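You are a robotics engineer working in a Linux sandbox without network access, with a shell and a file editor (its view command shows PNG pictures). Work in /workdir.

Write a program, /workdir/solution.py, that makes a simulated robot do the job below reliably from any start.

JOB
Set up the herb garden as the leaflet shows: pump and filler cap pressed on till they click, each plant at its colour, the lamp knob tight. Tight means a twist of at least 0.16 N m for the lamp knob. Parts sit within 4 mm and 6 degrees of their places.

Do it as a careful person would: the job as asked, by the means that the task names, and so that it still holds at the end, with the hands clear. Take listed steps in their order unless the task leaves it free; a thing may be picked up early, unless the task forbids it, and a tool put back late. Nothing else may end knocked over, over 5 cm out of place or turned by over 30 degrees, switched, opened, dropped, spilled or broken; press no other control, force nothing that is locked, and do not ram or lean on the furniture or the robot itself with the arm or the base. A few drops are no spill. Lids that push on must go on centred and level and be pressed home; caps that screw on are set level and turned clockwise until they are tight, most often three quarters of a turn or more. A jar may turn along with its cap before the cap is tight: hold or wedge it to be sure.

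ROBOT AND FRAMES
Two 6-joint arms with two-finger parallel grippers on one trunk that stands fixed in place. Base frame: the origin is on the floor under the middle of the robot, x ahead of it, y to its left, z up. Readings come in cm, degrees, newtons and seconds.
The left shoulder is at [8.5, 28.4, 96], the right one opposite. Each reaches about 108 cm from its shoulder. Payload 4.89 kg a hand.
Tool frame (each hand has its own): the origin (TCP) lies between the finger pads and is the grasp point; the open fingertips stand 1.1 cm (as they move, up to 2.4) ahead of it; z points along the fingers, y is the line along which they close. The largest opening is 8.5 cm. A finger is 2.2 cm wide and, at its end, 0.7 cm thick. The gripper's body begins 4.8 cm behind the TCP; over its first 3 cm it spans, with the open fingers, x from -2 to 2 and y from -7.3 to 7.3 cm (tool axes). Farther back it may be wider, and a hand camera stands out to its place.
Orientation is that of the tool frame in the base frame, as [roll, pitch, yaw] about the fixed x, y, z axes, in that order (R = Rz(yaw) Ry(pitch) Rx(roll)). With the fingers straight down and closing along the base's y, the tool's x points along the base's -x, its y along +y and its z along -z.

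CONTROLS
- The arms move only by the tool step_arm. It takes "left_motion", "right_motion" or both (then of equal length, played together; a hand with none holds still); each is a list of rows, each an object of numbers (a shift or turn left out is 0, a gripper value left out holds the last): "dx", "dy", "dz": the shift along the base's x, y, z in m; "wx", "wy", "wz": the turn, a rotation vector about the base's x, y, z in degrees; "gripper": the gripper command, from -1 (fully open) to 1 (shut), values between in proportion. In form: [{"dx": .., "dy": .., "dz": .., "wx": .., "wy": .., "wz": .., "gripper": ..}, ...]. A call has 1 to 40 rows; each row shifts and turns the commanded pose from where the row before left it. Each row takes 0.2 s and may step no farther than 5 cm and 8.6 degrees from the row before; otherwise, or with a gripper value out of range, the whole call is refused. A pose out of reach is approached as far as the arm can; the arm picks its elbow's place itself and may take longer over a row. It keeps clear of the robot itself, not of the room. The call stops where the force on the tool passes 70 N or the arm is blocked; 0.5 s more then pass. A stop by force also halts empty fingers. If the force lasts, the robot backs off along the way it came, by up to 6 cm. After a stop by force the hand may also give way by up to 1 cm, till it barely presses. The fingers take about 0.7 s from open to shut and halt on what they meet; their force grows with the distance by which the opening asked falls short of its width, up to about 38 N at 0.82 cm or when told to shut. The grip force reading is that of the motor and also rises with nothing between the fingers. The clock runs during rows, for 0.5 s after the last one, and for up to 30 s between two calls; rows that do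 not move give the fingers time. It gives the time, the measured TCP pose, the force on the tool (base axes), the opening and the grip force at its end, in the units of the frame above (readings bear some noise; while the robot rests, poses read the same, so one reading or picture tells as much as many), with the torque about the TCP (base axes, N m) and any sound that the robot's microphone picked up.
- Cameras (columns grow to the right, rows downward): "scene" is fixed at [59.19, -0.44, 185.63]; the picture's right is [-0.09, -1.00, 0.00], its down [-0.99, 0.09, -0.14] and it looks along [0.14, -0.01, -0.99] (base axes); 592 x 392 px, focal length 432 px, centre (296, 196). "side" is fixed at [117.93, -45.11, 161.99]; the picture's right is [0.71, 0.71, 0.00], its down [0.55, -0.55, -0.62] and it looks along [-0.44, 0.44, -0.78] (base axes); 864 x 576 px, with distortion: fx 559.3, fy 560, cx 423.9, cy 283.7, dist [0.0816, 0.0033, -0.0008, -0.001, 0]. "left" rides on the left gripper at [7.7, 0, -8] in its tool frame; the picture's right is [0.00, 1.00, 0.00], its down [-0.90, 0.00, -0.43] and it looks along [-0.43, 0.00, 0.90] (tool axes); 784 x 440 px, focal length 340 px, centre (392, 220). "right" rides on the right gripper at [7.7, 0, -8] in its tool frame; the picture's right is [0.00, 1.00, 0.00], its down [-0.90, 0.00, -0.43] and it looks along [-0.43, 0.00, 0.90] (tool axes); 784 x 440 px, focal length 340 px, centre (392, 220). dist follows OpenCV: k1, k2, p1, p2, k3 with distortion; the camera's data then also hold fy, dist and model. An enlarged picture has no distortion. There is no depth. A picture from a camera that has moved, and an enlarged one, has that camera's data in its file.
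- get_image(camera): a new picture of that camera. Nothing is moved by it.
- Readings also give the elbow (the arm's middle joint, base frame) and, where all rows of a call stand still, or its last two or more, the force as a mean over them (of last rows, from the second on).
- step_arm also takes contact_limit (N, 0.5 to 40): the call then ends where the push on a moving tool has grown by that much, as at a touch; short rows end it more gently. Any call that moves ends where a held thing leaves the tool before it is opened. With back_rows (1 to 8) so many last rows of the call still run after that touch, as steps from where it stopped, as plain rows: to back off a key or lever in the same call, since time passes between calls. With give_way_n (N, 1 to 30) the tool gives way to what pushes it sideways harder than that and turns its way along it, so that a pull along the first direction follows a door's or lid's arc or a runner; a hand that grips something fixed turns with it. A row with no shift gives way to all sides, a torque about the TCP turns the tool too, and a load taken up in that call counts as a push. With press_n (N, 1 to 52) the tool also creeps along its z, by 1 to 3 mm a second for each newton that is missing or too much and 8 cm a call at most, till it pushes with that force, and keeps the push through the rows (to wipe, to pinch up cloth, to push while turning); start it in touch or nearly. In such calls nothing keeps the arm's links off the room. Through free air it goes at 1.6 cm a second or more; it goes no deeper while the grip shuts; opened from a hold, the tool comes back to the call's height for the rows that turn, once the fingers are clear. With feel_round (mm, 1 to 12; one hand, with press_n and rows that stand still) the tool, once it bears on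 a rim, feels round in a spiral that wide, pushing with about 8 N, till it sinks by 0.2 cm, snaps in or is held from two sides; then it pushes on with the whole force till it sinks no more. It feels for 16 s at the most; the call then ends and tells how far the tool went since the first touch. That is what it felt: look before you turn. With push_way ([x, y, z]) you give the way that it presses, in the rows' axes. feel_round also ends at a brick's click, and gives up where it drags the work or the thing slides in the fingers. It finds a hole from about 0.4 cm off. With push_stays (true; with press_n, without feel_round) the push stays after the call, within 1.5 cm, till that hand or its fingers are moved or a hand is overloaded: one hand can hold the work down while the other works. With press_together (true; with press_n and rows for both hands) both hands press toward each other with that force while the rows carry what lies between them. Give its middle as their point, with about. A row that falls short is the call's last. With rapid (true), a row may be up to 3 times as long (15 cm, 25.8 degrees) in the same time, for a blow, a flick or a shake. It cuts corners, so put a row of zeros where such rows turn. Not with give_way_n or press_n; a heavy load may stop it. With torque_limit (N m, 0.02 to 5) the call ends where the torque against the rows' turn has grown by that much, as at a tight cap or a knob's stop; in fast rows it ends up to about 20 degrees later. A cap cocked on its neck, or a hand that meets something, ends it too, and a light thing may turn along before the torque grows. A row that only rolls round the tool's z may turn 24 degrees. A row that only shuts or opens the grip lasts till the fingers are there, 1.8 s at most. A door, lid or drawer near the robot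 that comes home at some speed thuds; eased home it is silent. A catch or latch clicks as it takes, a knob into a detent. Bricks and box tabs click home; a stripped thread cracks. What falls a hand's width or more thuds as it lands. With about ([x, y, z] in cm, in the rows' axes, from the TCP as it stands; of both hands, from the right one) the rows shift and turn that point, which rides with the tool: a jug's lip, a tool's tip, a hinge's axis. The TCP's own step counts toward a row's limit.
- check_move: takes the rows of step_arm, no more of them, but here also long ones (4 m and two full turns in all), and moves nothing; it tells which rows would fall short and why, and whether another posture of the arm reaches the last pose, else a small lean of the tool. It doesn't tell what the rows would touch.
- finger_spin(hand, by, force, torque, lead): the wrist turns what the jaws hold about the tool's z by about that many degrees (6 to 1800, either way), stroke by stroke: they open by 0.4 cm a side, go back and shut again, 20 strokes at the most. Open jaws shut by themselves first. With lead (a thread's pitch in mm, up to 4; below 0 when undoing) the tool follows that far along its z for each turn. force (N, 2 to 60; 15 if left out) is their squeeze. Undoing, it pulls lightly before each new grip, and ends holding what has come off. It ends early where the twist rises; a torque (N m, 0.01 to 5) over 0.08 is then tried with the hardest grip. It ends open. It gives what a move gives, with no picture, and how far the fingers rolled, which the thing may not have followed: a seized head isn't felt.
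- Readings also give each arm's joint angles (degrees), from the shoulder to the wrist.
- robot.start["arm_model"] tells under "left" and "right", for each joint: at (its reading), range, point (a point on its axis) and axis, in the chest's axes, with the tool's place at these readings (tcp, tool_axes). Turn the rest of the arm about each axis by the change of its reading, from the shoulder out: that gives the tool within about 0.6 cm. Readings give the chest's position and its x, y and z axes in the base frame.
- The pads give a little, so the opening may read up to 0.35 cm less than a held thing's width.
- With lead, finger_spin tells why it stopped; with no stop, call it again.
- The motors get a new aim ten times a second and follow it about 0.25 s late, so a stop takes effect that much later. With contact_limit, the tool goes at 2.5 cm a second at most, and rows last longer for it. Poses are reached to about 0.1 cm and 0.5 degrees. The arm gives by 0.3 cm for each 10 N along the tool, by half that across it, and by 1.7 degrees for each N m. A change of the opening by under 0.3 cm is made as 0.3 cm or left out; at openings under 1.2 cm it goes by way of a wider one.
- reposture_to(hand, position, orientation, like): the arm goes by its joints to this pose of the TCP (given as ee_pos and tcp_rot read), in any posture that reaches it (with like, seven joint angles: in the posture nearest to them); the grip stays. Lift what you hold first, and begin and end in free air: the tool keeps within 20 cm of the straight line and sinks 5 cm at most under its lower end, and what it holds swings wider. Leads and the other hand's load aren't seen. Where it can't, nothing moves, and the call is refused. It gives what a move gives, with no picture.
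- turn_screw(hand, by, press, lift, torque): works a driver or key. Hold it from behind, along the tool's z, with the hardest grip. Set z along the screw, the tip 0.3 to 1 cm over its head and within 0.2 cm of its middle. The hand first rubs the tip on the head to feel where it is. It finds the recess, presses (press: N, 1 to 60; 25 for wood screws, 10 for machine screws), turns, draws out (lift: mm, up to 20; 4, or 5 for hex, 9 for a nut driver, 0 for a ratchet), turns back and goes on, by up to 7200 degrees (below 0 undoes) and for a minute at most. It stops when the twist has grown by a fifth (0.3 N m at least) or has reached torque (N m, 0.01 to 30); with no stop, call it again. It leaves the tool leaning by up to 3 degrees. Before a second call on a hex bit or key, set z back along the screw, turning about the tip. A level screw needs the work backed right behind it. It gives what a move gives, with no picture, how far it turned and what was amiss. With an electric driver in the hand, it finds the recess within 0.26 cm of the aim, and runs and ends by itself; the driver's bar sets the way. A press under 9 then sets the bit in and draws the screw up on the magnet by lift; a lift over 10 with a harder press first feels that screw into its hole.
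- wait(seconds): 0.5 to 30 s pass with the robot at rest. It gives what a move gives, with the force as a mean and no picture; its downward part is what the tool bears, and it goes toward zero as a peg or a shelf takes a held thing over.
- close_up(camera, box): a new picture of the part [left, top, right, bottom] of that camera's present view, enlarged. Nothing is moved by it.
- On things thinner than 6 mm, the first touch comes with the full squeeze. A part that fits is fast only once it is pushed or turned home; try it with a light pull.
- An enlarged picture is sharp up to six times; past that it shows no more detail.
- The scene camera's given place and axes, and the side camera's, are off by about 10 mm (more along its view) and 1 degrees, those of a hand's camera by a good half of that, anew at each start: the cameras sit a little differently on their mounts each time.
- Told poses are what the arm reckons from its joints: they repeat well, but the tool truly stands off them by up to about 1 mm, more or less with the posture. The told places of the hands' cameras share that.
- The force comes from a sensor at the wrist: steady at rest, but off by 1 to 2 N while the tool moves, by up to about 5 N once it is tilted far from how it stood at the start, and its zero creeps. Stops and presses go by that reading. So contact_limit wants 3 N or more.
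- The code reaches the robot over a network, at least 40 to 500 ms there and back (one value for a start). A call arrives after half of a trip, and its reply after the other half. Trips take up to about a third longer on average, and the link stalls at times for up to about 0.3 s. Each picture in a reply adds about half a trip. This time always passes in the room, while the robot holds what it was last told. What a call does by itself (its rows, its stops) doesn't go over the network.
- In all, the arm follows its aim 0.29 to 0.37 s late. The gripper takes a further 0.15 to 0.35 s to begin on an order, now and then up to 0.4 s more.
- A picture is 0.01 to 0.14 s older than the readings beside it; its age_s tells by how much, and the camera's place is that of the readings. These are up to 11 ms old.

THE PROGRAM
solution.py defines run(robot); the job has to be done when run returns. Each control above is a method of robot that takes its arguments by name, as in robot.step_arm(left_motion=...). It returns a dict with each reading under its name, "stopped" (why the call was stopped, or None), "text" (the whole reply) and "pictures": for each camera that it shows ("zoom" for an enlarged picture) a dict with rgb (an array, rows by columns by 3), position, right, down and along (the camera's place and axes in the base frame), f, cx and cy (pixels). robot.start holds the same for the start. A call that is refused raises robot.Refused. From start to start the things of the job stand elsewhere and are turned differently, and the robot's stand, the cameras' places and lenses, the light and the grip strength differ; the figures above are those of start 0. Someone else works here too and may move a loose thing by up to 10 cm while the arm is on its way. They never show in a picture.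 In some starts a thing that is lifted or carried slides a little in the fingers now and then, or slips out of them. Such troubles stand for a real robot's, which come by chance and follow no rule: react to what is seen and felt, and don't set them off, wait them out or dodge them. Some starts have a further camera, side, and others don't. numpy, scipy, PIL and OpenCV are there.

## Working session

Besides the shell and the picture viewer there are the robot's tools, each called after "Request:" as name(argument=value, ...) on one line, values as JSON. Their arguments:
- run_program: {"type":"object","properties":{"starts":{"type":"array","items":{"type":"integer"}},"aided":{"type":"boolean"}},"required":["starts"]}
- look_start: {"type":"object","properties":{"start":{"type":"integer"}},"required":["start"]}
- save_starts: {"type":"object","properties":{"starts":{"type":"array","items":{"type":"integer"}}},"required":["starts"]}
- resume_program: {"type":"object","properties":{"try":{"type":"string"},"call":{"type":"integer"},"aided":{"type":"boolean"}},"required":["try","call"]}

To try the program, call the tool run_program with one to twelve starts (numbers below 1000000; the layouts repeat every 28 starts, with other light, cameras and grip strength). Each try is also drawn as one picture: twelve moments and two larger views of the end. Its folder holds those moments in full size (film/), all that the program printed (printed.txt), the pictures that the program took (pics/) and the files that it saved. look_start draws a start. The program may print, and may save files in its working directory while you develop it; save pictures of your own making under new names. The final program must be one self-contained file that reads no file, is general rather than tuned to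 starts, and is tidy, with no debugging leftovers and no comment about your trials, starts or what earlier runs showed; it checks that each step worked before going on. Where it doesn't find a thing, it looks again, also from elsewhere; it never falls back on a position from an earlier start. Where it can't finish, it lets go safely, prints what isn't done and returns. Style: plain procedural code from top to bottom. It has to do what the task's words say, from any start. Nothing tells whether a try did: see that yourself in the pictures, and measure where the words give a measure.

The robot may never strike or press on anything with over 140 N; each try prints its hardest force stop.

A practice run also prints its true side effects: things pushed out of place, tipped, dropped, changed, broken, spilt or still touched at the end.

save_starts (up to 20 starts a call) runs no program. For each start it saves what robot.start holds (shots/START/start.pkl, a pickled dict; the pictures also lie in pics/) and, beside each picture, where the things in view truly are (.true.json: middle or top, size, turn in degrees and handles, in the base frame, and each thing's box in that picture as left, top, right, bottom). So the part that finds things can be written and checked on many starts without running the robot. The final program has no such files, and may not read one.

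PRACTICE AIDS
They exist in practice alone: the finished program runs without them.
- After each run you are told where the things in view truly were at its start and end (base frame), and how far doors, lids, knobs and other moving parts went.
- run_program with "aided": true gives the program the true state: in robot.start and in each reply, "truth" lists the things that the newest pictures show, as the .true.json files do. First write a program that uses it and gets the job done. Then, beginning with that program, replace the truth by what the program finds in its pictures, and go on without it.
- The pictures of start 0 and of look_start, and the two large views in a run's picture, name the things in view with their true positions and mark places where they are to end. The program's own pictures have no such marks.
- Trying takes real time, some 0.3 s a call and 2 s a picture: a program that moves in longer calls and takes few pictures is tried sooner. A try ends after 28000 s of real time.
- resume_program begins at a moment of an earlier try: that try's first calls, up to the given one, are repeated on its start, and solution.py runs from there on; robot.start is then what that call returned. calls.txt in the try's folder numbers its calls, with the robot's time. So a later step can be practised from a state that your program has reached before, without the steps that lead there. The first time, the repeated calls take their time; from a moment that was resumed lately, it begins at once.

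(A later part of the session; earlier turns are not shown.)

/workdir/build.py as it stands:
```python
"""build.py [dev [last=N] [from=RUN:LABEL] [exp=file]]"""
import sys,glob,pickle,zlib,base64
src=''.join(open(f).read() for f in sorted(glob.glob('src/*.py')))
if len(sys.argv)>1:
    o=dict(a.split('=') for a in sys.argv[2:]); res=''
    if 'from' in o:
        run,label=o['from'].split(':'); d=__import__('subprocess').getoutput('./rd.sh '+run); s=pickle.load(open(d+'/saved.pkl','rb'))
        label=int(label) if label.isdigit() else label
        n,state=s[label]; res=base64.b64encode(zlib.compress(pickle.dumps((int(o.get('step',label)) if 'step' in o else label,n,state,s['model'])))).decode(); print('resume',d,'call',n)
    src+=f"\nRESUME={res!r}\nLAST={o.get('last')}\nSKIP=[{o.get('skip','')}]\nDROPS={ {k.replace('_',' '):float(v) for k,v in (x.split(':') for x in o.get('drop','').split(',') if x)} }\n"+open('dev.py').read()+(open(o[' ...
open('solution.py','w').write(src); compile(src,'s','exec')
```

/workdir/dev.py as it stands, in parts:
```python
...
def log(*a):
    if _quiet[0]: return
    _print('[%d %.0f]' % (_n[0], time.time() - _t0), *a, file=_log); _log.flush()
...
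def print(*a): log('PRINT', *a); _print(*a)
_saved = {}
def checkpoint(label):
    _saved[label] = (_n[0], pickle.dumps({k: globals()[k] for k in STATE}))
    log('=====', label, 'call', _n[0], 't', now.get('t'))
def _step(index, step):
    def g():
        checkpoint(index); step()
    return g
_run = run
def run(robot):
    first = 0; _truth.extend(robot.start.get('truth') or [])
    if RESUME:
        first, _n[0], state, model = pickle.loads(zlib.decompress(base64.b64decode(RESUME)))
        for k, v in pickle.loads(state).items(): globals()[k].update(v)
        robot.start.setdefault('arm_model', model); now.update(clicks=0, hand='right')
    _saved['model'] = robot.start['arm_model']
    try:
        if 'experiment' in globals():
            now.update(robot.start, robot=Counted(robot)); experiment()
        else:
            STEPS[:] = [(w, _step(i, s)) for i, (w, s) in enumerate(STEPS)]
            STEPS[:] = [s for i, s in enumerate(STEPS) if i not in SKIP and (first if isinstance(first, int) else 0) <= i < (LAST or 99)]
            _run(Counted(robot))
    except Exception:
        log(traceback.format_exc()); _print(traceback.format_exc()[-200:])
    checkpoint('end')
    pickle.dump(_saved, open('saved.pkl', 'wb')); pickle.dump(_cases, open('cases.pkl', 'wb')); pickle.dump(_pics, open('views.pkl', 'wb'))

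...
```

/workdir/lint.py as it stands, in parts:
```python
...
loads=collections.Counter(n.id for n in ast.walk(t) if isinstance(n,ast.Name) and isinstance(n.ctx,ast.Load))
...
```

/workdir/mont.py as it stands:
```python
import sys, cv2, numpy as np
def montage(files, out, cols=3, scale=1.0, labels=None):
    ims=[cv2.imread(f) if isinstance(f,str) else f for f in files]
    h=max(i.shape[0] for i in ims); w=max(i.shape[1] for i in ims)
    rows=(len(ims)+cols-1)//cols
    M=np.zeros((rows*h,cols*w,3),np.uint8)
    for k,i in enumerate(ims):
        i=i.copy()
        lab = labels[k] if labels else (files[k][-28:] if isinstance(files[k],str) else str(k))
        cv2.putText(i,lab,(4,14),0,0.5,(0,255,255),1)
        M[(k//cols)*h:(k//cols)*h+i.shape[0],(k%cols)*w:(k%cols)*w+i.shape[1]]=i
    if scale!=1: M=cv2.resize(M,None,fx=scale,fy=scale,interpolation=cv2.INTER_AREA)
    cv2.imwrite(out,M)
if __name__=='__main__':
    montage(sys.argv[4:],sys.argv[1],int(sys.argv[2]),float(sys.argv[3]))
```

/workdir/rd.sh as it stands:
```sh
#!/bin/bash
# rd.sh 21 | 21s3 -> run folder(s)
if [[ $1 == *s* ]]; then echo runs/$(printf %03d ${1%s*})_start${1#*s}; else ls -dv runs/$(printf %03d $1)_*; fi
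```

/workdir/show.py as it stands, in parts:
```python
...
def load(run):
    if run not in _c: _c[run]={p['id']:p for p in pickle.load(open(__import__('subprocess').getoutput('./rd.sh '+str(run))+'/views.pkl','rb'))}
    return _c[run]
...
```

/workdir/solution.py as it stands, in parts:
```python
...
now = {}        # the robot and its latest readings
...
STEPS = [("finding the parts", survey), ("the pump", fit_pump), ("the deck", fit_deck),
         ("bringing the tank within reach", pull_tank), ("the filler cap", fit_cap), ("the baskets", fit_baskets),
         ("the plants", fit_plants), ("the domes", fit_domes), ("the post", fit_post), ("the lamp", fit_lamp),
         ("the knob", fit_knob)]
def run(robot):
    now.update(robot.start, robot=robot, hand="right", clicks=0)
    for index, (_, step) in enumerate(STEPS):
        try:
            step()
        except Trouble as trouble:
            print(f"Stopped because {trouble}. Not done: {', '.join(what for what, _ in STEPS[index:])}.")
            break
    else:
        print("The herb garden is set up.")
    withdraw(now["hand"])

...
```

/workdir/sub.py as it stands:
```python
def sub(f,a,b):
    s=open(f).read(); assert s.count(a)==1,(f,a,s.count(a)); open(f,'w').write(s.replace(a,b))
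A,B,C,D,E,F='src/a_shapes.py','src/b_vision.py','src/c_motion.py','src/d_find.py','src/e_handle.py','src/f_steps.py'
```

```bash
cd /workdir && cat > e4.py <<'EOF'
from sub import *
sub(F,'''    now.update(robot.start, robot=robot, hand="right", clicks=0)
    for index, (_, step) in enumerate(STEPS):
        try:
            step()
        except Trouble as trouble:
            print(f"Stopped because {trouble}. Not done: {', '.join(what for what, _ in STEPS[index:])}.")
''','''    for known in (now, things, stands_on, sunk, held, gains, mounts, levels, table):
        known.clear()
    now.update(robot.start, robot=robot, hand="right", clicks=0)
    for index, (_, step) in enumerate(STEPS):
        try:
            step()
        except Exception as trouble:  # Whatever went wrong, the hand still has to let go and get clear.
            print(f"Stopped: {trouble}. Not done: {', '.join(what for what, _ in STEPS[index:])}.")
''')
s=open('dev.py').read()
s=s.replace('''        checkpoint(index); step()
''','''        if _resumed:
            for k, v in pickle.loads(_resumed.pop()).items(): globals()[k].update(v)
        checkpoint(index)
        try: step()
        except Exception: log(traceback.format_exc()[-600:]); raise
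''').replace('''        for k, v in pickle.loads(state).items(): globals()[k].update(v)
''','''        for k, v in pickle.loads(state).items(): globals()[k].update(v)
        _resumed.append(state)
''').replace('_saved = {}','_saved = {}; _resumed = []')
open('dev.py','w').write(s)
EOF
python3 e4.py; python3 build.py dev; python3 build.py; python3 lint.py; wc solution.py; grep -n "truth\|open(\|pickle\|start [0-9]\|TODO\|debug\|print(" solution.py; awk 'NF==0{b++; next} {if ($0 ~ /^(def|class) / && b!=2) print NR": "b" blank before "$0; b=0}' solution.py; cp solution.py final_v1.py
```

```text
unused top ['run']
disc unused set() undefined {'y', 'x'} shadows set()
slab unused set() undefined {'y', 'corner', 'x'} shadows set()
 1533 10108 76141 solution.py
1339:            print(f"{name}: {trouble}")
1420:            print(f"tank: {trouble}")
1508:        print(f"{hand} hand: {trouble}")
1529:            print(f"Stopped: {trouble}. Not done: {', '.join(what for what, _ in STEPS[index:])}.")
1532:        print("The herb garden is set up.")
27: 1 blank before def frame(position=(0, 0, 0), turn=(0, 0, 0)):
224: 1 blank before def project(view, points, mount=None):
```

Request:
run_program(starts=[14,15,16,17,18,19,20])

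```text
start 14: the program ran to its end; ended at 1060 s after 376 calls; force stops 0; side effects: none; picture: runs/035_start14/film.png
truly, at the start (base frame, cm): garden tank middle [87.7, 5.5, 78.1], turned -89.0 degrees; planting deck middle [68.7, 5.8, 75.1], turned -90.0 degrees; grow basket middle [69.8, 39.4, 76.9], turned -92.0 degrees; purple basil seedling middle [96.4, 41.1, 78.8], turned -117.0 degrees; grow basket middle [69.6, 33.2, 76.9], turned -92.0 degrees; purple basil seedling middle [85.2, 32.9, 78.8], turned -67.0 degrees; grow basket middle [69.3, 27.0, 76.9], turned -92.0 degrees; rosemary seedling middle [90.7, 30.1, 79.9], turned -17.0 degrees; grow basket middle [76.0, 39.2, 76.9], turned -92.0 degrees; rosemary seedling middle [88.0, 38.5, 79.9], turned 33.0 degrees; grow basket middle [75.8, 33.0, 76.9], turned -92.0 degrees; seed plug middle [90.9, 44.0, 77.2], turned 83.0 degrees; grow basket middle [75.5, 26.8, 76.9], turned -92.0 degrees; seed plug middle [93.6, 35.6, 77.2], turned 133.0 degrees; clear dome middle [102.6, -18.0, 75.8], turned -87.0 degrees; clear dome middle [93.7, -20.5, 75.8], turned -82.0 degrees
truly, at the end (base frame, cm): garden tank middle [71.7, 3.6, 78.1], turned -90.0 degrees; planting deck middle [69.9, 3.5, 82.5], turned -90.0 degrees; grow basket middle [66.4, 9.3, 80.5], turned -90.0 degrees; purple basil seedling middle [73.4, 9.3, 82.8], turned 180.0 degrees; grow basket middle [66.4, -2.3, 80.5], turned -135.0 degrees; purple basil seedling middle [66.3, -2.3, 82.8], turned -48.0 degrees; grow basket middle [69.9, -7.9, 80.5], turned -60.0 degrees; rosemary seedling middle [73.5, -2.4, 83.9], turned -20.0 degrees; grow basket middle [69.9, 15.0, 80.5], turned 0.0 degrees; rosemary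 seedling middle [66.4, 9.3, 83.9], turned 30.0 degrees; grow basket middle [73.5, 9.3, 80.5], turned -135.0 degrees; seed plug middle [70.0, -7.9, 81.2], turned 80.0 degrees; grow basket middle [73.5, -2.4, 80.5], turned -150.0 degrees; seed plug middle [69.9, 15.0, 81.2], turned 130.0 degrees; clear dome middle [69.9, -7.9, 83.8], turned -28.0 degrees; clear dome middle [69.9, 15.1, 83.8], turned -81.0 degrees
deck: the fingers met something on their way down to the deck
The herb garden is set up.

start 15: the program ran to its end; ended at 1108 s after 375 calls; force stops 0; side effects: none; picture: runs/035_start15/film.png
truly, at the start (base frame, cm): garden tank middle [91.8, 2.2, 78.1], turned -93.0 degrees; planting deck middle [71.4, 8.4, 75.1], turned -102.0 degrees; grow basket middle [71.9, 42.4, 76.9], turned -89.0 degrees; purple basil seedling middle [94.9, 42.0, 78.8], turned -97.0 degrees; grow basket middle [72.0, 36.2, 76.9], turned -89.0 degrees; purple basil seedling middle [87.3, 30.4, 78.8], turned -47.0 degrees; grow basket middle [72.1, 30.0, 76.9], turned -89.0 degrees; rosemary seedling middle [93.5, 29.7, 79.9], turned 3.0 degrees; grow basket middle [78.1, 42.5, 76.9], turned -89.0 degrees; rosemary seedling middle [88.1, 36.6, 79.9], turned 53.0 degrees; grow basket middle [78.2, 36.3, 76.9], turned -89.0 degrees; seed plug middle [88.8, 42.7, 77.2], turned 103.0 degrees; grow basket middle [78.3, 30.1, 76.9], turned -89.0 degrees; seed plug middle [94.2, 35.9, 77.2], turned 153.0 degrees; clear dome middle [101.6, -18.0, 75.8], turned -123.0 degrees; clear dome middle [91.7, -25.3, 75.8], turned -116.0 degrees
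truly, at the end (base frame, cm): garden tank middle [70.6, 5.5, 78.1], turned -90.0 degrees; planting deck middle [68.9, 5.6, 82.5], turned -90.0 degrees; grow basket middle [65.4, 11.4, 80.5], turned -90.0 degrees; purple basil seedling middle [72.3, 11.4, 82.8], turned -180.0 degrees; grow basket middle [65.4, -0.1, 80.5], turned -46.0 degrees; purple basil seedling middle [65.4, 0.0, 82.8], turned -48.0 degrees; grow basket middle [68.8, -5.9, 80.5], turned -135.0 degrees; rosemary seedling middle [72.4, -0.2, 83.9], turned 10.0 degrees; grow basket middle [69.0, 17.1, 80.5], turned 0.0 degrees; rosemary seedling middle [65.3, 11.5, 83.9], turned 59.0 degrees; grow basket middle [72.4, 11.4, 80.5], turned -45.0 degrees; seed plug middle [68.9, -5.9, 81.2], turned 110.0 degrees; grow basket middle [72.5, -0.2, 80.5], turned -32.0 degrees; seed plug middle [69.0, 17.1, 81.2], turned 145.0 degrees; clear dome middle [69.0, 17.0, 83.8], turned -116.0 degrees; clear dome middle [68.9, -5.9, 83.8], turned -117.0 degrees
dome 2: the fingers did not close on the dome 2
The herb garden is set up.

start 16: the program ran to its end; ended at 1210 s after 383 calls; force stops 0; side effects: none; picture: runs/035_start16/film.png
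truly, at the start (base frame, cm): garden tank middle [91.6, 5.8, 78.1], turned -93.0 degrees; planting deck middle [69.9, 0.3, 75.1], turned -93.0 degrees; grow basket middle [71.1, 43.1, 76.9], turned -84.0 degrees; purple basil seedling middle [96.1, 43.3, 78.8], turned -97.0 degrees; grow basket middle [71.7, 36.9, 76.9], turned -84.0 degrees; purple basil seedling middle [88.5, 31.7, 78.8], turned -47.0 degrees; grow basket middle [72.4, 30.8, 76.9], turned -84.0 degrees; rosemary seedling middle [94.7, 31.0, 79.9], turned 3.0 degrees; grow basket middle [77.2, 43.8, 76.9], turned -84.0 degrees; rosemary seedling middle [89.2, 37.9, 79.9], turned 53.0 degrees; grow basket middle [77.9, 37.6, 76.9], turned -84.0 degrees; seed plug middle [89.9, 44.0, 77.2], turned 103.0 degrees; grow basket middle [78.6, 31.5, 76.9], turned -84.0 degrees; seed plug middle [95.4, 37.2, 77.2], turned 153.0 degrees; clear dome middle [92.5, -14.4, 75.8], turned -86.0 degrees; clear dome middle [101.1, -20.0, 75.8], turned -93.0 degrees
truly, at the end (base frame, cm): garden tank middle [75.6, -1.6, 78.1], turned -91.0 degrees; planting deck middle [73.8, -1.7, 82.5], turned -91.0 degrees; grow basket middle [70.2, 4.1, 80.5], turned -90.0 degrees; purple basil seedling middle [77.4, 4.1, 82.8], turned 180.0 degrees; grow basket middle [70.1, -7.5, 80.5], turned -46.0 degrees; purple basil seedling middle [70.1, -7.6, 82.8], turned -23.0 degrees; grow basket middle [73.7, -13.2, 80.5], turned -135.0 degrees; rosemary seedling middle [77.4, -7.6, 83.9], turned 13.0 degrees; grow basket middle [73.9, 9.9, 80.5], turned -1.0 degrees; rosemary seedling middle [70.1, 4.1, 83.9], turned 59.0 degrees; grow basket middle [77.4, 4.1, 80.5], turned -45.0 degrees; seed plug middle [73.6, -13.1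, 81.2], turned 109.0 degrees; grow basket middle [77.3, -7.6, 80.5], turned -31.0 degrees; seed plug middle [73.9, 9.9, 81.2], turned 145.0 degrees; clear dome middle [73.7, -13.1, 83.8], turned -87.0 degrees; clear dome middle [73.9, 9.9, 83.8], turned -154.0 degrees
pump: it slipped out of the fingers
The herb garden is set up.

start 17: the program ran to its end; ended at 1293 s after 403 calls; force stops 0; side effects: none; picture: runs/035_start17/film.png
truly, at the start (base frame, cm): garden tank middle [88.2, 5.2, 78.1], turned -89.0 degrees; planting deck middle [70.2, 4.3, 75.1], turned -93.0 degrees; grow basket middle [65.8, 39.7, 76.9], turned -84.0 degrees; purple basil seedling middle [92.8, 41.5, 78.8], turned -70.0 degrees; grow basket middle [66.4, 33.5, 76.9], turned -84.0 degrees; purple basil seedling middle [91.2, 27.7, 78.8], turned -20.0 degrees; grow basket middle [67.0, 27.3, 76.9], turned -84.0 degrees; rosemary seedling middle [97.0, 29.8, 79.9], turned 30.0 degrees; grow basket middle [72.0, 40.3, 76.9], turned -84.0 degrees; rosemary seedling middle [89.0, 33.5, 79.9], turned 80.0 degrees; grow basket middle [72.6, 34.1, 76.9], turned -84.0 degrees; seed plug middle [86.9, 39.4, 77.2], turned 130.0 degrees; grow basket middle [73.2, 27.9, 76.9], turned -84.0 degrees; seed plug middle [94.9, 35.7, 77.2], turned -180.0 degrees; clear dome middle [91.2, -18.5, 75.8], turned -68.0 degrees; clear dome middle [102.6, -15.2, 75.8], turned -100.0 degrees
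truly, at the end (base frame, cm): garden tank middle [70.5, 5.3, 78.1], turned -92.0 degrees; planting deck middle [68.7, 5.5, 82.5], turned -92.0 degrees; grow basket middle [65.4, 11.3, 80.5], turned -93.0 degrees; purple basil seedling middle [72.5, 11.1, 82.8], turned -2.0 degrees; grow basket middle [65.0, -0.2, 80.5], turned -41.0 degrees; purple basil seedling middle [65.0, -0.1, 82.8], turned -32.0 degrees; grow basket middle [68.4, -6.0, 80.5], turned -136.0 degrees; rosemary seedling middle [72.1, -0.5, 83.9], turned 39.0 degrees; grow basket middle [69.2, 17.1, 80.5], turned -4.0 degrees; rosemary seedling middle [65.4, 11.3, 83.9], turned 88.0 degrees; grow basket middle [72.6, 11.1, 80.5], turned -40.0 degrees; seed plug middle [68.4, -6.1, 81.2], turned 123.0 degrees; grow basket middle [72.2, -0.5, 80.5], turned -32.0 degrees; seed plug middle [69.2, 17.0, 81.2], turned 171.0 degrees; clear dome middle [68.4, -5.9, 83.8], turned -73.0 degrees; clear dome middle [69.2, 17.1, 83.8], turned -151.0 degrees
deck: it slipped out of the fingers
basket 4: it slipped out of the fingers
The herb garden is set up.

start 18: the program ran to its end; ended at 1034 s after 371 calls; force stops 0; side effects: none; picture: runs/035_start18/film.png
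truly, at the start (base frame, cm): garden tank middle [88.6, 2.6, 78.1], turned -92.0 degrees; planting deck middle [70.1, 7.4, 75.1], turned -89.0 degrees; grow basket middle [73.0, 45.6, 76.9], turned -96.0 degrees; purple basil seedling middle [97.4, 39.9, 78.8], turned -97.0 degrees; grow basket middle [72.4, 39.5, 76.9], turned -96.0 degrees; purple basil seedling middle [89.6, 28.3, 78.8], turned -47.0 degrees; grow basket middle [71.7, 33.3, 76.9], turned -96.0 degrees; rosemary seedling middle [95.8, 27.6, 79.9], turned 3.0 degrees; grow basket middle [79.2, 45.0, 76.9], turned -96.0 degrees; rosemary seedling middle [90.4, 34.5, 79.9], turned 53.0 degrees; grow basket middle [78.5, 38.8, 76.9], turned -96.0 degrees; seed plug middle [91.2, 40.6, 77.2], turned 103.0 degrees; grow basket middle [77.9, 32.7, 76.9], turned -96.0 degrees; seed plug middle [96.6, 33.7, 77.2], turned 153.0 degrees; clear dome middle [98.9, -17.9, 75.8], turned -102.0 degrees; clear dome middle [93.5, -25.9, 75.8], turned -82.0 degrees
truly, at the end (base frame, cm): garden tank middle [72.6, 3.0, 78.1], turned -90.0 degrees; planting deck middle [70.9, 2.9, 82.5], turned -90.0 degrees; grow basket middle [67.4, 8.7, 80.5], turned -91.0 degrees; purple basil seedling middle [74.7, 8.6, 82.8], turned -146.0 degrees; grow basket middle [67.2, -2.8, 80.5], turned -136.0 degrees; purple basil seedling middle [67.1, -2.8, 82.8], turned -30.0 degrees; grow basket middle [70.9, -8.5, 80.5], turned -46.0 degrees; rosemary seedling middle [74.5, -3.0, 83.9], turned 10.0 degrees; grow basket middle [71.1, 14.5, 80.5], turned -180.0 degrees; rosemary seedling middle [67.3, 8.8, 83.9], turned 60.0 degrees; grow basket middle [74.7, 8.7, 80.5], turned -135.0 degrees; seed plug middle [70.9, -8.5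, 81.2], turned 109.0 degrees; grow basket middle [74.6, -2.9, 80.5], turned -150.0 degrees; seed plug middle [71.0, 14.5, 81.2], turned 160.0 degrees; clear dome middle [70.9, -8.4, 83.8], turned -104.0 degrees; clear dome middle [71.1, 14.6, 83.8], turned -81.0 degrees
dome 2: the fingers did not close on the dome 2
The herb garden is set up.

start 19: the program ran to its end; ended at 1246 s after 381 calls; force stops 0; side effects: none; picture: runs/035_start19/film.png
truly, at the start (base frame, cm): garden tank middle [89.6, 5.6, 78.1], turned -84.0 degrees; planting deck middle [70.5, 4.4, 75.1], turned -90.0 degrees; grow basket middle [69.8, 44.3, 76.9], turned -77.0 degrees; purple basil seedling middle [95.7, 42.4, 78.8], turned -73.0 degrees; grow basket middle [71.2, 38.2, 76.9], turned -77.0 degrees; purple basil seedling middle [93.5, 28.7, 78.8], turned -23.0 degrees; grow basket middle [72.7, 32.2, 76.9], turned -77.0 degrees; rosemary seedling middle [99.4, 30.5, 79.9], turned 27.0 degrees; grow basket middle [75.9, 45.7, 76.9], turned -77.0 degrees; rosemary seedling middle [91.7, 34.6, 79.9], turned 77.0 degrees; grow basket middle [77.3, 39.6, 76.9], turned -77.0 degrees; seed plug middle [89.8, 40.5, 77.2], turned 127.0 degrees; grow basket middle [78.7, 33.6, 76.9], turned -77.0 degrees; seed plug middle [97.6, 36.4, 77.2], turned 177.0 degrees; clear dome middle [98.3, -17.1, 75.8], turned -85.0 degrees; clear dome middle [91.9, -18.2, 75.8], turned -82.0 degrees
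truly, at the end (base frame, cm): garden tank middle [73.0, 1.7, 78.1], turned -91.0 degrees; planting deck middle [71.4, 1.6, 82.5], turned -91.0 degrees; grow basket middle [67.9, 7.4, 80.5], turned -74.0 degrees; purple basil seedling middle [75.0, 7.3, 82.8], turned -27.0 degrees; grow basket middle [67.8, -4.2, 80.5], turned -49.0 degrees; purple basil seedling middle [67.8, -4.2, 82.8], turned -30.0 degrees; grow basket middle [71.3, -9.8, 80.5], turned -136.0 degrees; rosemary seedling middle [74.9, -4.2, 83.9], turned 42.0 degrees; grow basket middle [71.5, 13.2, 80.5], turned -164.0 degrees; rosemary seedling middle [67.8, 7.4, 83.9], turned 90.0 degrees; grow basket middle [75.1, 7.4, 80.5], turned -47.0 degrees; seed plug middle [71.2, -9.8, 81.2], turned 124.0 degrees; grow basket middle [75.0, -4.3, 80.5], turned -30.0 degrees; seed plug middle [71.6, 13.2, 81.2], turned 175.0 degrees; clear dome middle [71.3, -9.7, 83.8], turned -72.0 degrees; clear dome middle [71.5, 13.2, 83.8], turned -83.0 degrees
cap: the fingers did not close on the cap
The herb garden is set up.

start 20: the program ran to its end; ended at 1212 s after 374 calls; force stops 0; side effects: none; picture: runs/035_start20/film.png
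truly, at the start (base frame, cm): garden tank middle [88.5, 4.5, 78.1], turned -92.0 degrees; planting deck middle [70.2, 4.8, 75.1], turned -94.0 degrees; grow basket middle [67.8, 43.7, 76.9], turned -75.0 degrees; purple basil seedling middle [98.3, 42.0, 78.8], turned -112.0 degrees; grow basket middle [69.4, 37.7, 76.9], turned -75.0 degrees; purple basil seedling middle [87.9, 32.8, 78.8], turned -62.0 degrees; grow basket middle [71.0, 31.7, 76.9], turned -75.0 degrees; rosemary seedling middle [93.7, 30.5, 79.9], turned -12.0 degrees; grow basket middle [73.8, 45.3, 76.9], turned -75.0 degrees; rosemary seedling middle [90.2, 38.6, 79.9], turned 38.0 degrees; grow basket middle [75.4, 39.3, 76.9], turned -75.0 degrees; seed plug middle [92.5, 44.3, 77.2], turned 88.0 degrees; grow basket middle [77.0, 33.3, 76.9], turned -75.0 degrees; seed plug middle [96.0, 36.3, 77.2], turned 138.0 degrees; clear dome middle [87.5, -15.7, 75.8], turned -67.0 degrees; clear dome middle [96.5, -19.7, 75.8], turned -73.0 degrees
truly, at the end (base frame, cm): garden tank middle [75.6, -3.2, 78.1], turned -91.0 degrees; planting deck middle [73.9, -3.2, 82.5], turned -91.0 degrees; grow basket middle [70.4, 2.7, 80.5], turned -75.0 degrees; purple basil seedling middle [77.7, 2.4, 82.8], turned 177.0 degrees; grow basket middle [70.3, -9.0, 80.5], turned -45.0 degrees; purple basil seedling middle [70.2, -9.0, 82.8], turned -48.0 degrees; grow basket middle [73.7, -14.7, 80.5], turned -136.0 degrees; rosemary seedling middle [77.3, -9.1, 83.9], turned -21.0 degrees; grow basket middle [74.2, 8.3, 80.5], turned -165.0 degrees; rosemary seedling middle [70.3, 2.7, 83.9], turned 29.0 degrees; grow basket middle [77.8, 2.5, 80.5], turned -49.0 degrees; seed plug middle [73.7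, -14.7, 81.2], turned 94.0 degrees; grow basket middle [77.4, -9.1, 80.5], turned -32.0 degrees; seed plug middle [74.1, 8.4, 81.2], turned 129.0 degrees; clear dome middle [74.1, 8.2, 83.8], turned -99.0 degrees; clear dome middle [73.8, -14.7, 83.8], turned -75.0 degrees
knob: the fingers did not close on the knob
The herb garden is set up.
```

```bash
cd /workdir && cat > ends.py <<'EOF'
import sys,glob,cv2,re,numpy as np
from mont import montage
ims=[];lab=[]
for d in sorted(sum([glob.glob('runs/%03d_start*'%int(r)) for r in sys.argv[1:]],[])):
    im=cv2.imread(sorted(glob.glob(d+'/film/*.png'))[-1]); h,w=im.shape[:2]
    a=im[int(.2*h):int(.75*h),int(.22*w):int(.72*w)]
    b=cv2.imread(sorted(f for f in glob.glob(d+'/pics/*.png') if 'scene' not in f and 'side' not in f)[-1])[60:440,190:594]
    a=cv2.resize(a,(330,240)); b=cv2.resize(b,(255,240))
    x=np.hstack([a,b]); ims.append(np.clip((x/255.)**.8*275,0,255).astype(np.uint8)); lab.append(d.split('_')[1])
montage(ims,'v/a.png',2,1.0,lab)
EOF
python3 ends.py 35; tail -9 runs/035_start14/calls.txt | cut -c1-260
```

```text
368 1037.8 s finger_spin
369 1037.8 s get_image
370 1039.4 s step_arm
371 1053.2 s finger_spin
372 1053.3 s get_image
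373 1054.3 s step_arm
374 1056.8 s step_arm
375 1056.9 s get_image
376 1060.4 s step_arm
```

View /workdir/v/a.png

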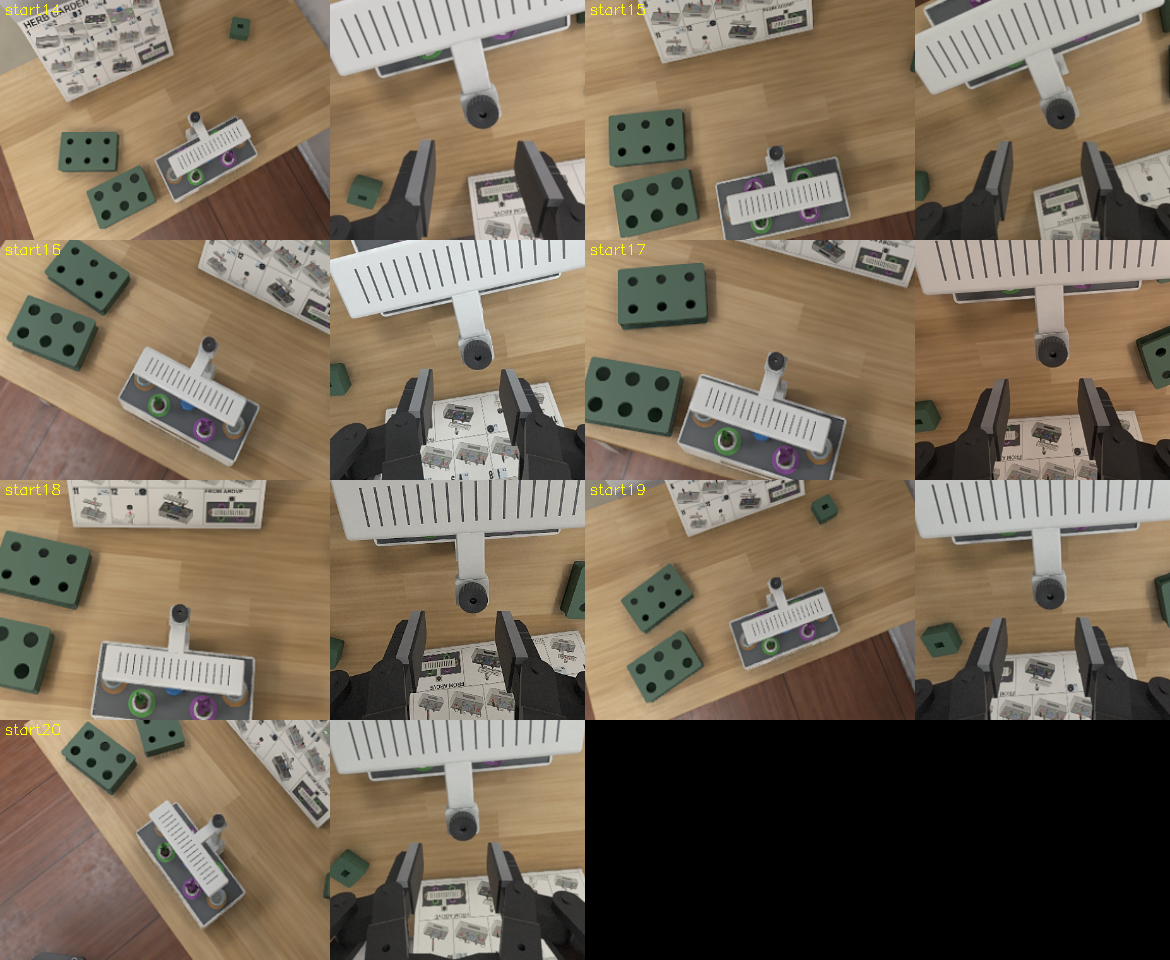

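Request:
run_program(starts=[21,22,23,24,25,26,27])

```text
start 21: the program ran to its end; ended at 1062 s after 365 calls; force stops 0; side effects: none; picture: runs/036_start21/film.png
truly, at the start (base frame, cm): garden tank middle [92.9, 3.2, 78.1], turned -94.0 degrees; planting deck middle [70.9, 6.8, 75.1], turned -99.0 degrees; grow basket middle [67.1, 42.4, 76.9], turned -94.0 degrees; purple basil seedling middle [93.9, 41.5, 78.8], turned -114.0 degrees; grow basket middle [66.7, 36.2, 76.9], turned -94.0 degrees; purple basil seedling middle [83.1, 32.7, 78.8], turned -64.0 degrees; grow basket middle [66.3, 30.0, 76.9], turned -94.0 degrees; rosemary seedling middle [88.8, 30.2, 79.9], turned -14.0 degrees; grow basket middle [73.3, 42.0, 76.9], turned -94.0 degrees; rosemary seedling middle [85.7, 38.4, 79.9], turned 36.0 degrees; grow basket middle [72.9, 35.8, 76.9], turned -94.0 degrees; seed plug middle [88.2, 44.0, 77.2], turned 86.0 degrees; grow basket middle [72.5, 29.6, 76.9], turned -94.0 degrees; seed plug middle [91.3, 35.8, 77.2], turned 136.0 degrees; clear dome middle [91.8, -18.0, 75.8], turned -81.0 degrees; clear dome middle [94.7, -30.2, 75.8], turned -75.0 degrees
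truly, at the end (base frame, cm): garden tank middle [70.2, 6.1, 78.1], turned -89.0 degrees; planting deck middle [68.4, 6.2, 82.5], turned -89.0 degrees; grow basket middle [64.6, 12.0, 80.5], turned -90.0 degrees; purple basil seedling middle [71.8, 12.1, 82.8], turned 155.0 degrees; grow basket middle [65.0, 0.3, 80.5], turned -133.0 degrees; purple basil seedling middle [65.1, 0.3, 82.8], turned -45.0 degrees; grow basket middle [68.6, -5.3, 80.5], turned -45.0 degrees; rosemary seedling middle [72.1, 0.4, 83.9], turned -19.0 degrees; grow basket middle [68.2, 17.7, 80.5], turned -180.0 degrees; rosemary seedling middle [64.5, 12.0, 83.9], turned 31.0 degrees; grow basket middle [71.9, 12.1, 80.5], turned -135.0 degrees; seed plug middle [68.6, -5.3, 81.2], turned 81.0 degrees; grow basket middle [72.1, 0.4, 80.5], turned -149.0 degrees; seed plug middle [68.1, 17.8, 81.2], turned 116.0 degrees; clear dome middle [68.3, 17.8, 83.8], turned -79.0 degrees; clear dome middle [68.7, -5.3, 83.8], turned -74.0 degrees
The herb garden is set up.

start 22: the program ran to its end; ended at 1176 s after 410 calls; force stops 0; side effects: none; picture: runs/036_start22/film.png
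truly, at the start (base frame, cm): garden tank middle [89.1, 3.8, 78.1], turned -84.0 degrees; planting deck middle [69.2, 3.3, 75.1], turned -91.0 degrees; grow basket middle [69.2, 43.0, 76.9], turned -103.0 degrees; purple basil seedling middle [98.1, 39.4, 78.8], turned -121.0 degrees; grow basket middle [67.8, 37.0, 76.9], turned -103.0 degrees; purple basil seedling middle [86.3, 32.0, 78.8], turned -71.0 degrees; grow basket middle [66.4, 31.0, 76.9], turned -103.0 degrees; rosemary seedling middle [91.6, 28.8, 79.9], turned -21.0 degrees; grow basket middle [75.3, 41.6, 76.9], turned -103.0 degrees; rosemary seedling middle [89.5, 37.3, 79.9], turned 29.0 degrees; grow basket middle [73.9, 35.6, 76.9], turned -103.0 degrees; seed plug middle [92.8, 42.6, 77.2], turned 79.0 degrees; grow basket middle [72.5, 29.6, 76.9], turned -103.0 degrees; seed plug middle [94.8, 34.1, 77.2], turned 129.0 degrees; clear dome middle [101.1, -16.6, 75.8], turned -81.0 degrees; clear dome middle [92.9, -20.1, 75.8], turned -113.0 degrees
truly, at the end (base frame, cm): garden tank middle [71.9, 3.5, 78.1], turned -90.0 degrees; planting deck middle [70.3, 3.6, 82.5], turned -90.0 degrees; grow basket middle [66.7, 9.4, 80.5], turned -106.0 degrees; purple basil seedling middle [73.8, 9.3, 82.8], turned 178.0 degrees; grow basket middle [66.7, -2.2, 80.5], turned -147.0 degrees; purple basil seedling middle [66.7, -2.2, 82.8], turned -29.0 degrees; grow basket middle [70.3, -7.9, 80.5], turned -57.0 degrees; rosemary seedling middle [73.9, -2.4, 83.9], turned -21.0 degrees; grow basket middle [70.4, 15.1, 80.5], turned 163.0 degrees; rosemary seedling middle [66.6, 9.4, 83.9], turned 29.0 degrees; grow basket middle [73.9, 9.3, 80.5], turned -136.0 degrees; seed plug middle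 [70.2, -7.9, 81.2], turned 78.0 degrees; grow basket middle [73.9, -2.3, 80.5], turned -139.0 degrees; seed plug middle [70.5, 15.1, 81.2], turned 131.0 degrees; clear dome middle [70.4, 15.0, 83.8], turned -142.0 degrees; clear dome middle [70.3, -7.9, 83.8], turned -113.0 degrees
pump: it slipped out of the fingers
The herb garden is set up.

start 23: the program ran to its end; ended at 1051 s after 364 calls; force stops 0; side effects: none; picture: runs/036_start23/film.png
truly, at the start (base frame, cm): garden tank middle [89.0, 3.1, 78.1], turned -92.0 degrees; planting deck middle [70.4, 3.4, 75.1], turned -92.0 degrees; grow basket middle [68.8, 39.2, 76.9], turned -88.0 degrees; purple basil seedling middle [91.7, 38.8, 78.8], turned -98.0 degrees; grow basket middle [69.1, 33.0, 76.9], turned -88.0 degrees; purple basil seedling middle [83.8, 27.4, 78.8], turned -48.0 degrees; grow basket middle [69.3, 26.8, 76.9], turned -88.0 degrees; rosemary seedling middle [90.0, 26.5, 79.9], turned 2.0 degrees; grow basket middle [75.0, 39.4, 76.9], turned -88.0 degrees; rosemary seedling middle [84.7, 33.5, 79.9], turned 52.0 degrees; grow basket middle [75.2, 33.2, 76.9], turned -88.0 degrees; seed plug middle [85.5, 39.6, 77.2], turned 102.0 degrees; grow basket middle [75.5, 27.0, 76.9], turned -88.0 degrees; seed plug middle [90.8, 32.6, 77.2], turned 152.0 degrees; clear dome middle [97.1, -18.1, 75.8], turned -87.0 degrees; clear dome middle [97.6, -26.4, 75.8], turned -98.0 degrees
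truly, at the end (base frame, cm): garden tank middle [73.5, 1.5, 78.1], turned -90.0 degrees; planting deck middle [71.7, 1.5, 82.5], turned -90.0 degrees; grow basket middle [68.1, 7.3, 80.5], turned -90.0 degrees; purple basil seedling middle [75.1, 7.3, 82.8], turned -178.0 degrees; grow basket middle [68.1, -4.4, 80.5], turned -44.0 degrees; purple basil seedling middle [68.0, -4.4, 82.8], turned -45.0 degrees; grow basket middle [71.7, -10.0, 80.5], turned -135.0 degrees; rosemary seedling middle [75.3, -4.3, 83.9], turned 10.0 degrees; grow basket middle [71.7, 13.0, 80.5], turned 0.0 degrees; rosemary seedling middle [68.1, 7.3, 83.9], turned 60.0 degrees; grow basket middle [75.2, 7.3, 80.5], turned -45.0 degrees; seed plug middle [71.7, -10.0, 81.2], turned 95.0 degrees; grow basket middle [75.4, -4.3, 80.5], turned -31.0 degrees; seed plug middle [71.8, 13.0, 81.2], turned 145.0 degrees; clear dome middle [71.7, -10.0, 83.8], turned -88.0 degrees; clear dome middle [71.7, 13.0, 83.8], turned -98.0 degrees
The herb garden is set up.

start 24: the program ran to its end; ended at 827 s after 331 calls; force stops 0; side effects: none; picture: runs/036_start24/film.png
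truly, at the start (base frame, cm): garden tank middle [90.1, 3.8, 78.1], turned -84.0 degrees; planting deck middle [70.0, 2.5, 75.1], turned -88.0 degrees; grow basket middle [73.3, 41.6, 76.9], turned -118.0 degrees; purple basil seedling middle [95.0, 43.9, 78.8], turned -65.0 degrees; grow basket middle [70.4, 36.1, 76.9], turned -118.0 degrees; purple basil seedling middle [94.5, 30.0, 78.8], turned -15.0 degrees; grow basket middle [67.6, 30.6, 76.9], turned -118.0 degrees; rosemary seedling middle [100.2, 32.6, 79.9], turned 35.0 degrees; grow basket middle [78.8, 38.7, 76.9], turned -118.0 degrees; rosemary seedling middle [91.9, 35.6, 79.9], turned 85.0 degrees; grow basket middle [75.9, 33.2, 76.9], turned -118.0 degrees; seed plug middle [89.4, 41.3, 77.2], turned 135.0 degrees; grow basket middle [73.0, 27.7, 76.9], turned -118.0 degrees; seed plug middle [97.6, 38.2, 77.2], turned -175.0 degrees; clear dome middle [90.6, -16.5, 75.8], turned -104.0 degrees; clear dome middle [91.5, -23.9, 75.8], turned -111.0 degrees
truly, at the end (base frame, cm): garden tank middle [74.0, 0.0, 78.1], turned -90.0 degrees; planting deck middle [72.3, -0.1, 82.5], turned -90.0 degrees; grow basket middle [68.6, 5.8, 80.5], turned -120.0 degrees; purple basil seedling middle [75.9, 5.8, 82.8], turned -28.0 degrees; grow basket middle [68.7, -5.9, 80.5], turned -137.0 degrees; purple basil seedling middle [68.6, -5.9, 82.8], turned -27.0 degrees; grow basket middle [72.3, -11.5, 80.5], turned -46.0 degrees; rosemary seedling middle [75.7, -5.9, 83.9], turned 40.0 degrees; grow basket middle [72.4, 11.4, 80.5], turned -31.0 degrees; rosemary seedling middle [68.6, 5.8, 83.9], turned 90.0 degrees; grow basket middle [76.0, 5.7, 80.5], turned -135.0 degrees; seed plug middle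 [72.3, -11.5, 81.2], turned 140.0 degrees; grow basket middle [75.8, -5.9, 80.5], turned -149.0 degrees; seed plug middle [72.3, 11.4, 81.2], turned -170.0 degrees; clear dome middle [72.3, -11.5, 83.8], turned -75.0 degrees; clear dome middle [72.4, 11.5, 83.8], turned -107.0 degrees
post: it did not go in
post: there is no room or reach to set the post in its place
post: there is no room or reach to set the post in its place
post: there is no room or reach to set the post in its place
post: there is no room or reach to set the post in its place
post: there is no room or reach to set the post in its place
post: there is no room or reach to set the post in its place
post: there is no room or reach to set the post in its place
Stopped: the post could not be put in its place. Not done: the post, the lamp, the knob.
right hand: there is no room or reach to set the post in its place

start 25: the program ran to its end; ended at 1118 s after 395 calls; force stops 0; side effects: none; picture: runs/036_start25/film.png
truly, at the start (base frame, cm): garden tank middle [89.7, 4.6, 78.1], turned -84.0 degrees; planting deck middle [69.5, 3.4, 75.1], turned -90.0 degrees; grow basket middle [67.4, 44.0, 76.9], turned -88.0 degrees; purple basil seedling middle [95.5, 42.6, 78.8], turned -110.0 degrees; grow basket middle [67.6, 37.9, 76.9], turned -88.0 degrees; purple basil seedling middle [85.5, 33.0, 78.8], turned -60.0 degrees; grow basket middle [67.8, 31.7, 76.9], turned -88.0 degrees; rosemary seedling middle [91.3, 30.9, 79.9], turned -10.0 degrees; grow basket middle [73.6, 44.2, 76.9], turned -88.0 degrees; rosemary seedling middle [87.6, 38.8, 79.9], turned 40.0 degrees; grow basket middle [73.8, 38.0, 76.9], turned -88.0 degrees; seed plug middle [89.7, 44.7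, 77.2], turned 90.0 degrees; grow basket middle [74.0, 31.8, 76.9], turned -88.0 degrees; seed plug middle [93.4, 36.7, 77.2], turned 140.0 degrees; clear dome middle [96.8, -17.9, 75.8], turned -90.0 degrees; clear dome middle [94.6, -28.5, 75.8], turned -108.0 degrees
truly, at the end (base frame, cm): garden tank middle [71.7, 4.1, 78.1], turned -90.0 degrees; planting deck middle [70.0, 4.2, 82.5], turned -90.0 degrees; grow basket middle [66.4, 10.0, 80.5], turned -76.0 degrees; purple basil seedling middle [73.5, 10.0, 82.8], turned -157.0 degrees; grow basket middle [66.5, -1.6, 80.5], turned -48.0 degrees; purple basil seedling middle [66.6, -1.6, 82.8], turned -44.0 degrees; grow basket middle [70.1, -7.2, 80.5], turned -135.0 degrees; rosemary seedling middle [73.7, -1.8, 83.9], turned -19.0 degrees; grow basket middle [69.9, 15.7, 80.5], turned -180.0 degrees; rosemary seedling middle [66.4, 9.9, 83.9], turned 30.0 degrees; grow basket middle [73.6, 10.0, 80.5], turned -45.0 degrees; seed plug middle [70.1, -7.3, 81.2], turned 95.0 degrees; grow basket middle [73.7, -1.7, 80.5], turned -31.0 degrees; seed plug middle [69.9, 15.7, 81.2], turned 145.0 degrees; clear dome middle [69.9, 15.7, 83.8], turned -89.0 degrees; clear dome middle [70.2, -7.2, 83.8], turned -107.0 degrees
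deck: the fingers did not close on the deck
deck: it slipped out of the fingers
The herb garden is set up.

start 26: the program ran to its end; ended at 1133 s after 363 calls; force stops 0; side effects: none; picture: runs/036_start26/film.png
truly, at the start (base frame, cm): garden tank middle [90.7, 5.1, 78.1], turned -83.0 degrees; planting deck middle [71.9, 1.0, 75.1], turned -90.0 degrees; grow basket middle [65.3, 37.0, 76.9], turned -86.0 degrees; purple basil seedling middle [92.7, 40.8, 78.8], turned -88.0 degrees; grow basket middle [65.7, 30.8, 76.9], turned -86.0 degrees; purple basil seedling middle [87.0, 28.1, 78.8], turned -38.0 degrees; grow basket middle [66.1, 24.6, 76.9], turned -86.0 degrees; rosemary seedling middle [93.2, 28.4, 79.9], turned 12.0 degrees; grow basket middle [71.5, 37.4, 76.9], turned -86.0 degrees; rosemary seedling middle [86.8, 34.3, 79.9], turned 62.0 degrees; grow basket middle [71.9, 31.2, 76.9], turned -86.0 degrees; seed plug middle [86.5, 40.5, 77.2], turned 112.0 degrees; grow basket middle [72.3, 25.0, 76.9], turned -86.0 degrees; seed plug middle [93.0, 34.6, 77.2], turned 162.0 degrees; clear dome middle [101.2, -16.3, 75.8], turned -76.0 degrees; clear dome middle [95.9, -25.3, 75.8], turned -116.0 degrees
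truly, at the end (base frame, cm): garden tank middle [75.1, -1.6, 78.1], turned -90.0 degrees; planting deck middle [73.5, -1.7, 82.5], turned -90.0 degrees; grow basket middle [69.9, 4.1, 80.5], turned -90.0 degrees; purple basil seedling middle [76.9, 4.1, 82.8], turned -176.0 degrees; grow basket middle [70.0, -7.5, 80.5], turned -49.0 degrees; purple basil seedling middle [70.1, -7.6, 82.8], turned -45.0 degrees; grow basket middle [73.5, -13.1, 80.5], turned -134.0 degrees; rosemary seedling middle [77.0, -7.5, 83.9], turned 11.0 degrees; grow basket middle [73.4, 9.9, 80.5], turned 0.0 degrees; rosemary seedling middle [69.8, 4.0, 83.9], turned 60.0 degrees; grow basket middle [77.0, 4.1, 80.5], turned -45.0 degrees; seed plug middle [73.6, -13.1, 81.2], turned 110.0 degrees; grow basket middle [77.1, -7.5, 80.5], turned -31.0 degrees; seed plug middle [73.5, 9.8, 81.2], turned 161.0 degrees; clear dome middle [73.5, -13.1, 83.8], turned -107.0 degrees; clear dome middle [73.5, 9.9, 83.8], turned -116.0 degrees
The herb garden is set up.

start 27: the program ran to its end; ended at 1057 s after 365 calls; force stops 0; side effects: none; picture: runs/036_start27/film.png
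truly, at the start (base frame, cm): garden tank middle [91.4, 4.6, 78.1], turned -99.0 degrees; planting deck middle [71.7, 5.6, 75.1], turned -91.0 degrees; grow basket middle [68.7, 43.0, 76.9], turned -91.0 degrees; purple basil seedling middle [91.3, 40.8, 78.8], turned -92.0 degrees; grow basket middle [68.6, 36.8, 76.9], turned -91.0 degrees; purple basil seedling middle [84.6, 28.7, 78.8], turned -42.0 degrees; grow basket middle [68.5, 30.6, 76.9], turned -91.0 degrees; rosemary seedling middle [90.8, 28.4, 79.9], turned 8.0 degrees; grow basket middle [74.9, 42.9, 76.9], turned -91.0 degrees; rosemary seedling middle [84.8, 34.8, 79.9], turned 58.0 degrees; grow basket middle [74.8, 36.7, 76.9], turned -91.0 degrees; seed plug middle [85.1, 41.0, 77.2], turned 108.0 degrees; grow basket middle [74.7, 30.5, 76.9], turned -91.0 degrees; seed plug middle [91.0, 34.6, 77.2], turned 158.0 degrees; clear dome middle [94.6, -17.8, 75.8], turned -64.0 degrees; clear dome middle [94.2, -25.7, 75.8], turned -85.0 degrees
truly, at the end (base frame, cm): garden tank middle [70.2, 6.0, 78.1], turned -90.0 degrees; planting deck middle [68.4, 6.0, 82.5], turned -90.0 degrees; grow basket middle [64.9, 11.8, 80.5], turned -90.0 degrees; purple basil seedling middle [72.0, 11.8, 82.8], turned -8.0 degrees; grow basket middle [64.9, 0.1, 80.5], turned -134.0 degrees; purple basil seedling middle [64.9, 0.1, 82.8], turned -49.0 degrees; grow basket middle [68.3, -5.6, 80.5], turned -46.0 degrees; rosemary seedling middle [71.9, 0.1, 83.9], turned 10.0 degrees; grow basket middle [68.5, 17.4, 80.5], turned 0.0 degrees; rosemary seedling middle [64.8, 11.8, 83.9], turned 60.0 degrees; grow basket middle [72.1, 11.7, 80.5], turned -136.0 degrees; seed plug middle [68.3, -5.5,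 81.2], turned 110.0 degrees; grow basket middle [71.9, 0.1, 80.5], turned -149.0 degrees; seed plug middle [68.5, 17.5, 81.2], turned 160.0 degrees; clear dome middle [68.3, -5.5, 83.8], turned -64.0 degrees; clear dome middle [68.5, 17.5, 83.8], turned -85.0 degrees
The herb garden is set up.
```

```bash
cd /workdir && python3 ends.py 36; cp v/a.png v/b.png; tail -32 runs/036_start24/calls.txt | awk '{printf "%s:%s:%s ",$1,$2,$4}'; echo; ls runs/036_start24/pics/*.png | tail -5; python3 - <<'EOF'
import glob,cv2,json
from mont import montage
fs=sorted(glob.glob('runs/036_start24/pics/*.png'))[-4:]
for f in fs: j=json.load(open(f[:-3]+'json')); print(f[-13:],j.get('position'),j.get('along'))
montage([cv2.imread(f) for f in fs],'v/a.png',2,.75,[f[-13:] for f in fs])
EOF
```

```text
300:744.4:step_arm 301:744.5:get_image 302:748.8:step_arm 303:748.9:get_image 304:750.6:step_arm 305:754.3:step_arm 306:754.5:get_image 307:758.5:step_arm 308:758.6:get_image 309:760.3:step_arm 310:765.0:step_arm 311:767.0:step_arm 312:769.0:step_arm 313:773.6:step_arm 314:773.7:get_image 315:775.5:step_arm 316:777.3:step_arm 317:794.9:step_arm 318:795.9:step_arm 319:797.3:step_arm 320:801.6:step_arm 321:801.7:get_image 322:803.5:step_arm 323:804.9:step_arm 324:806.5:step_arm 325:808.1:step_arm 326:809.7:step_arm 327:811.3:step_arm 328:820.1:step_arm 329:823.2:step_arm 330:824.6:step_arm 331:826.6:step_arm 
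runs/036_start24/pics/347_right.png
runs/036_start24/pics/350_right.png
runs/036_start24/pics/352_right.png
runs/036_start24/pics/359_right.png
runs/036_start24/pics/366_right.png
350_right.png [63.22, -0.04, 106.69] [0.4324, 0.0047, -0.9017]
352_right.png [92.35, -33.26, 98.81] [0.8683, 0.0228, -0.4955]
359_right.png [69.26, 0.07, 102.42] [0.8713, -0.0022, -0.4907]
366_right.png [96.37, -33.18, 98.0] [0.8766, 0.0197, -0.4808]
```

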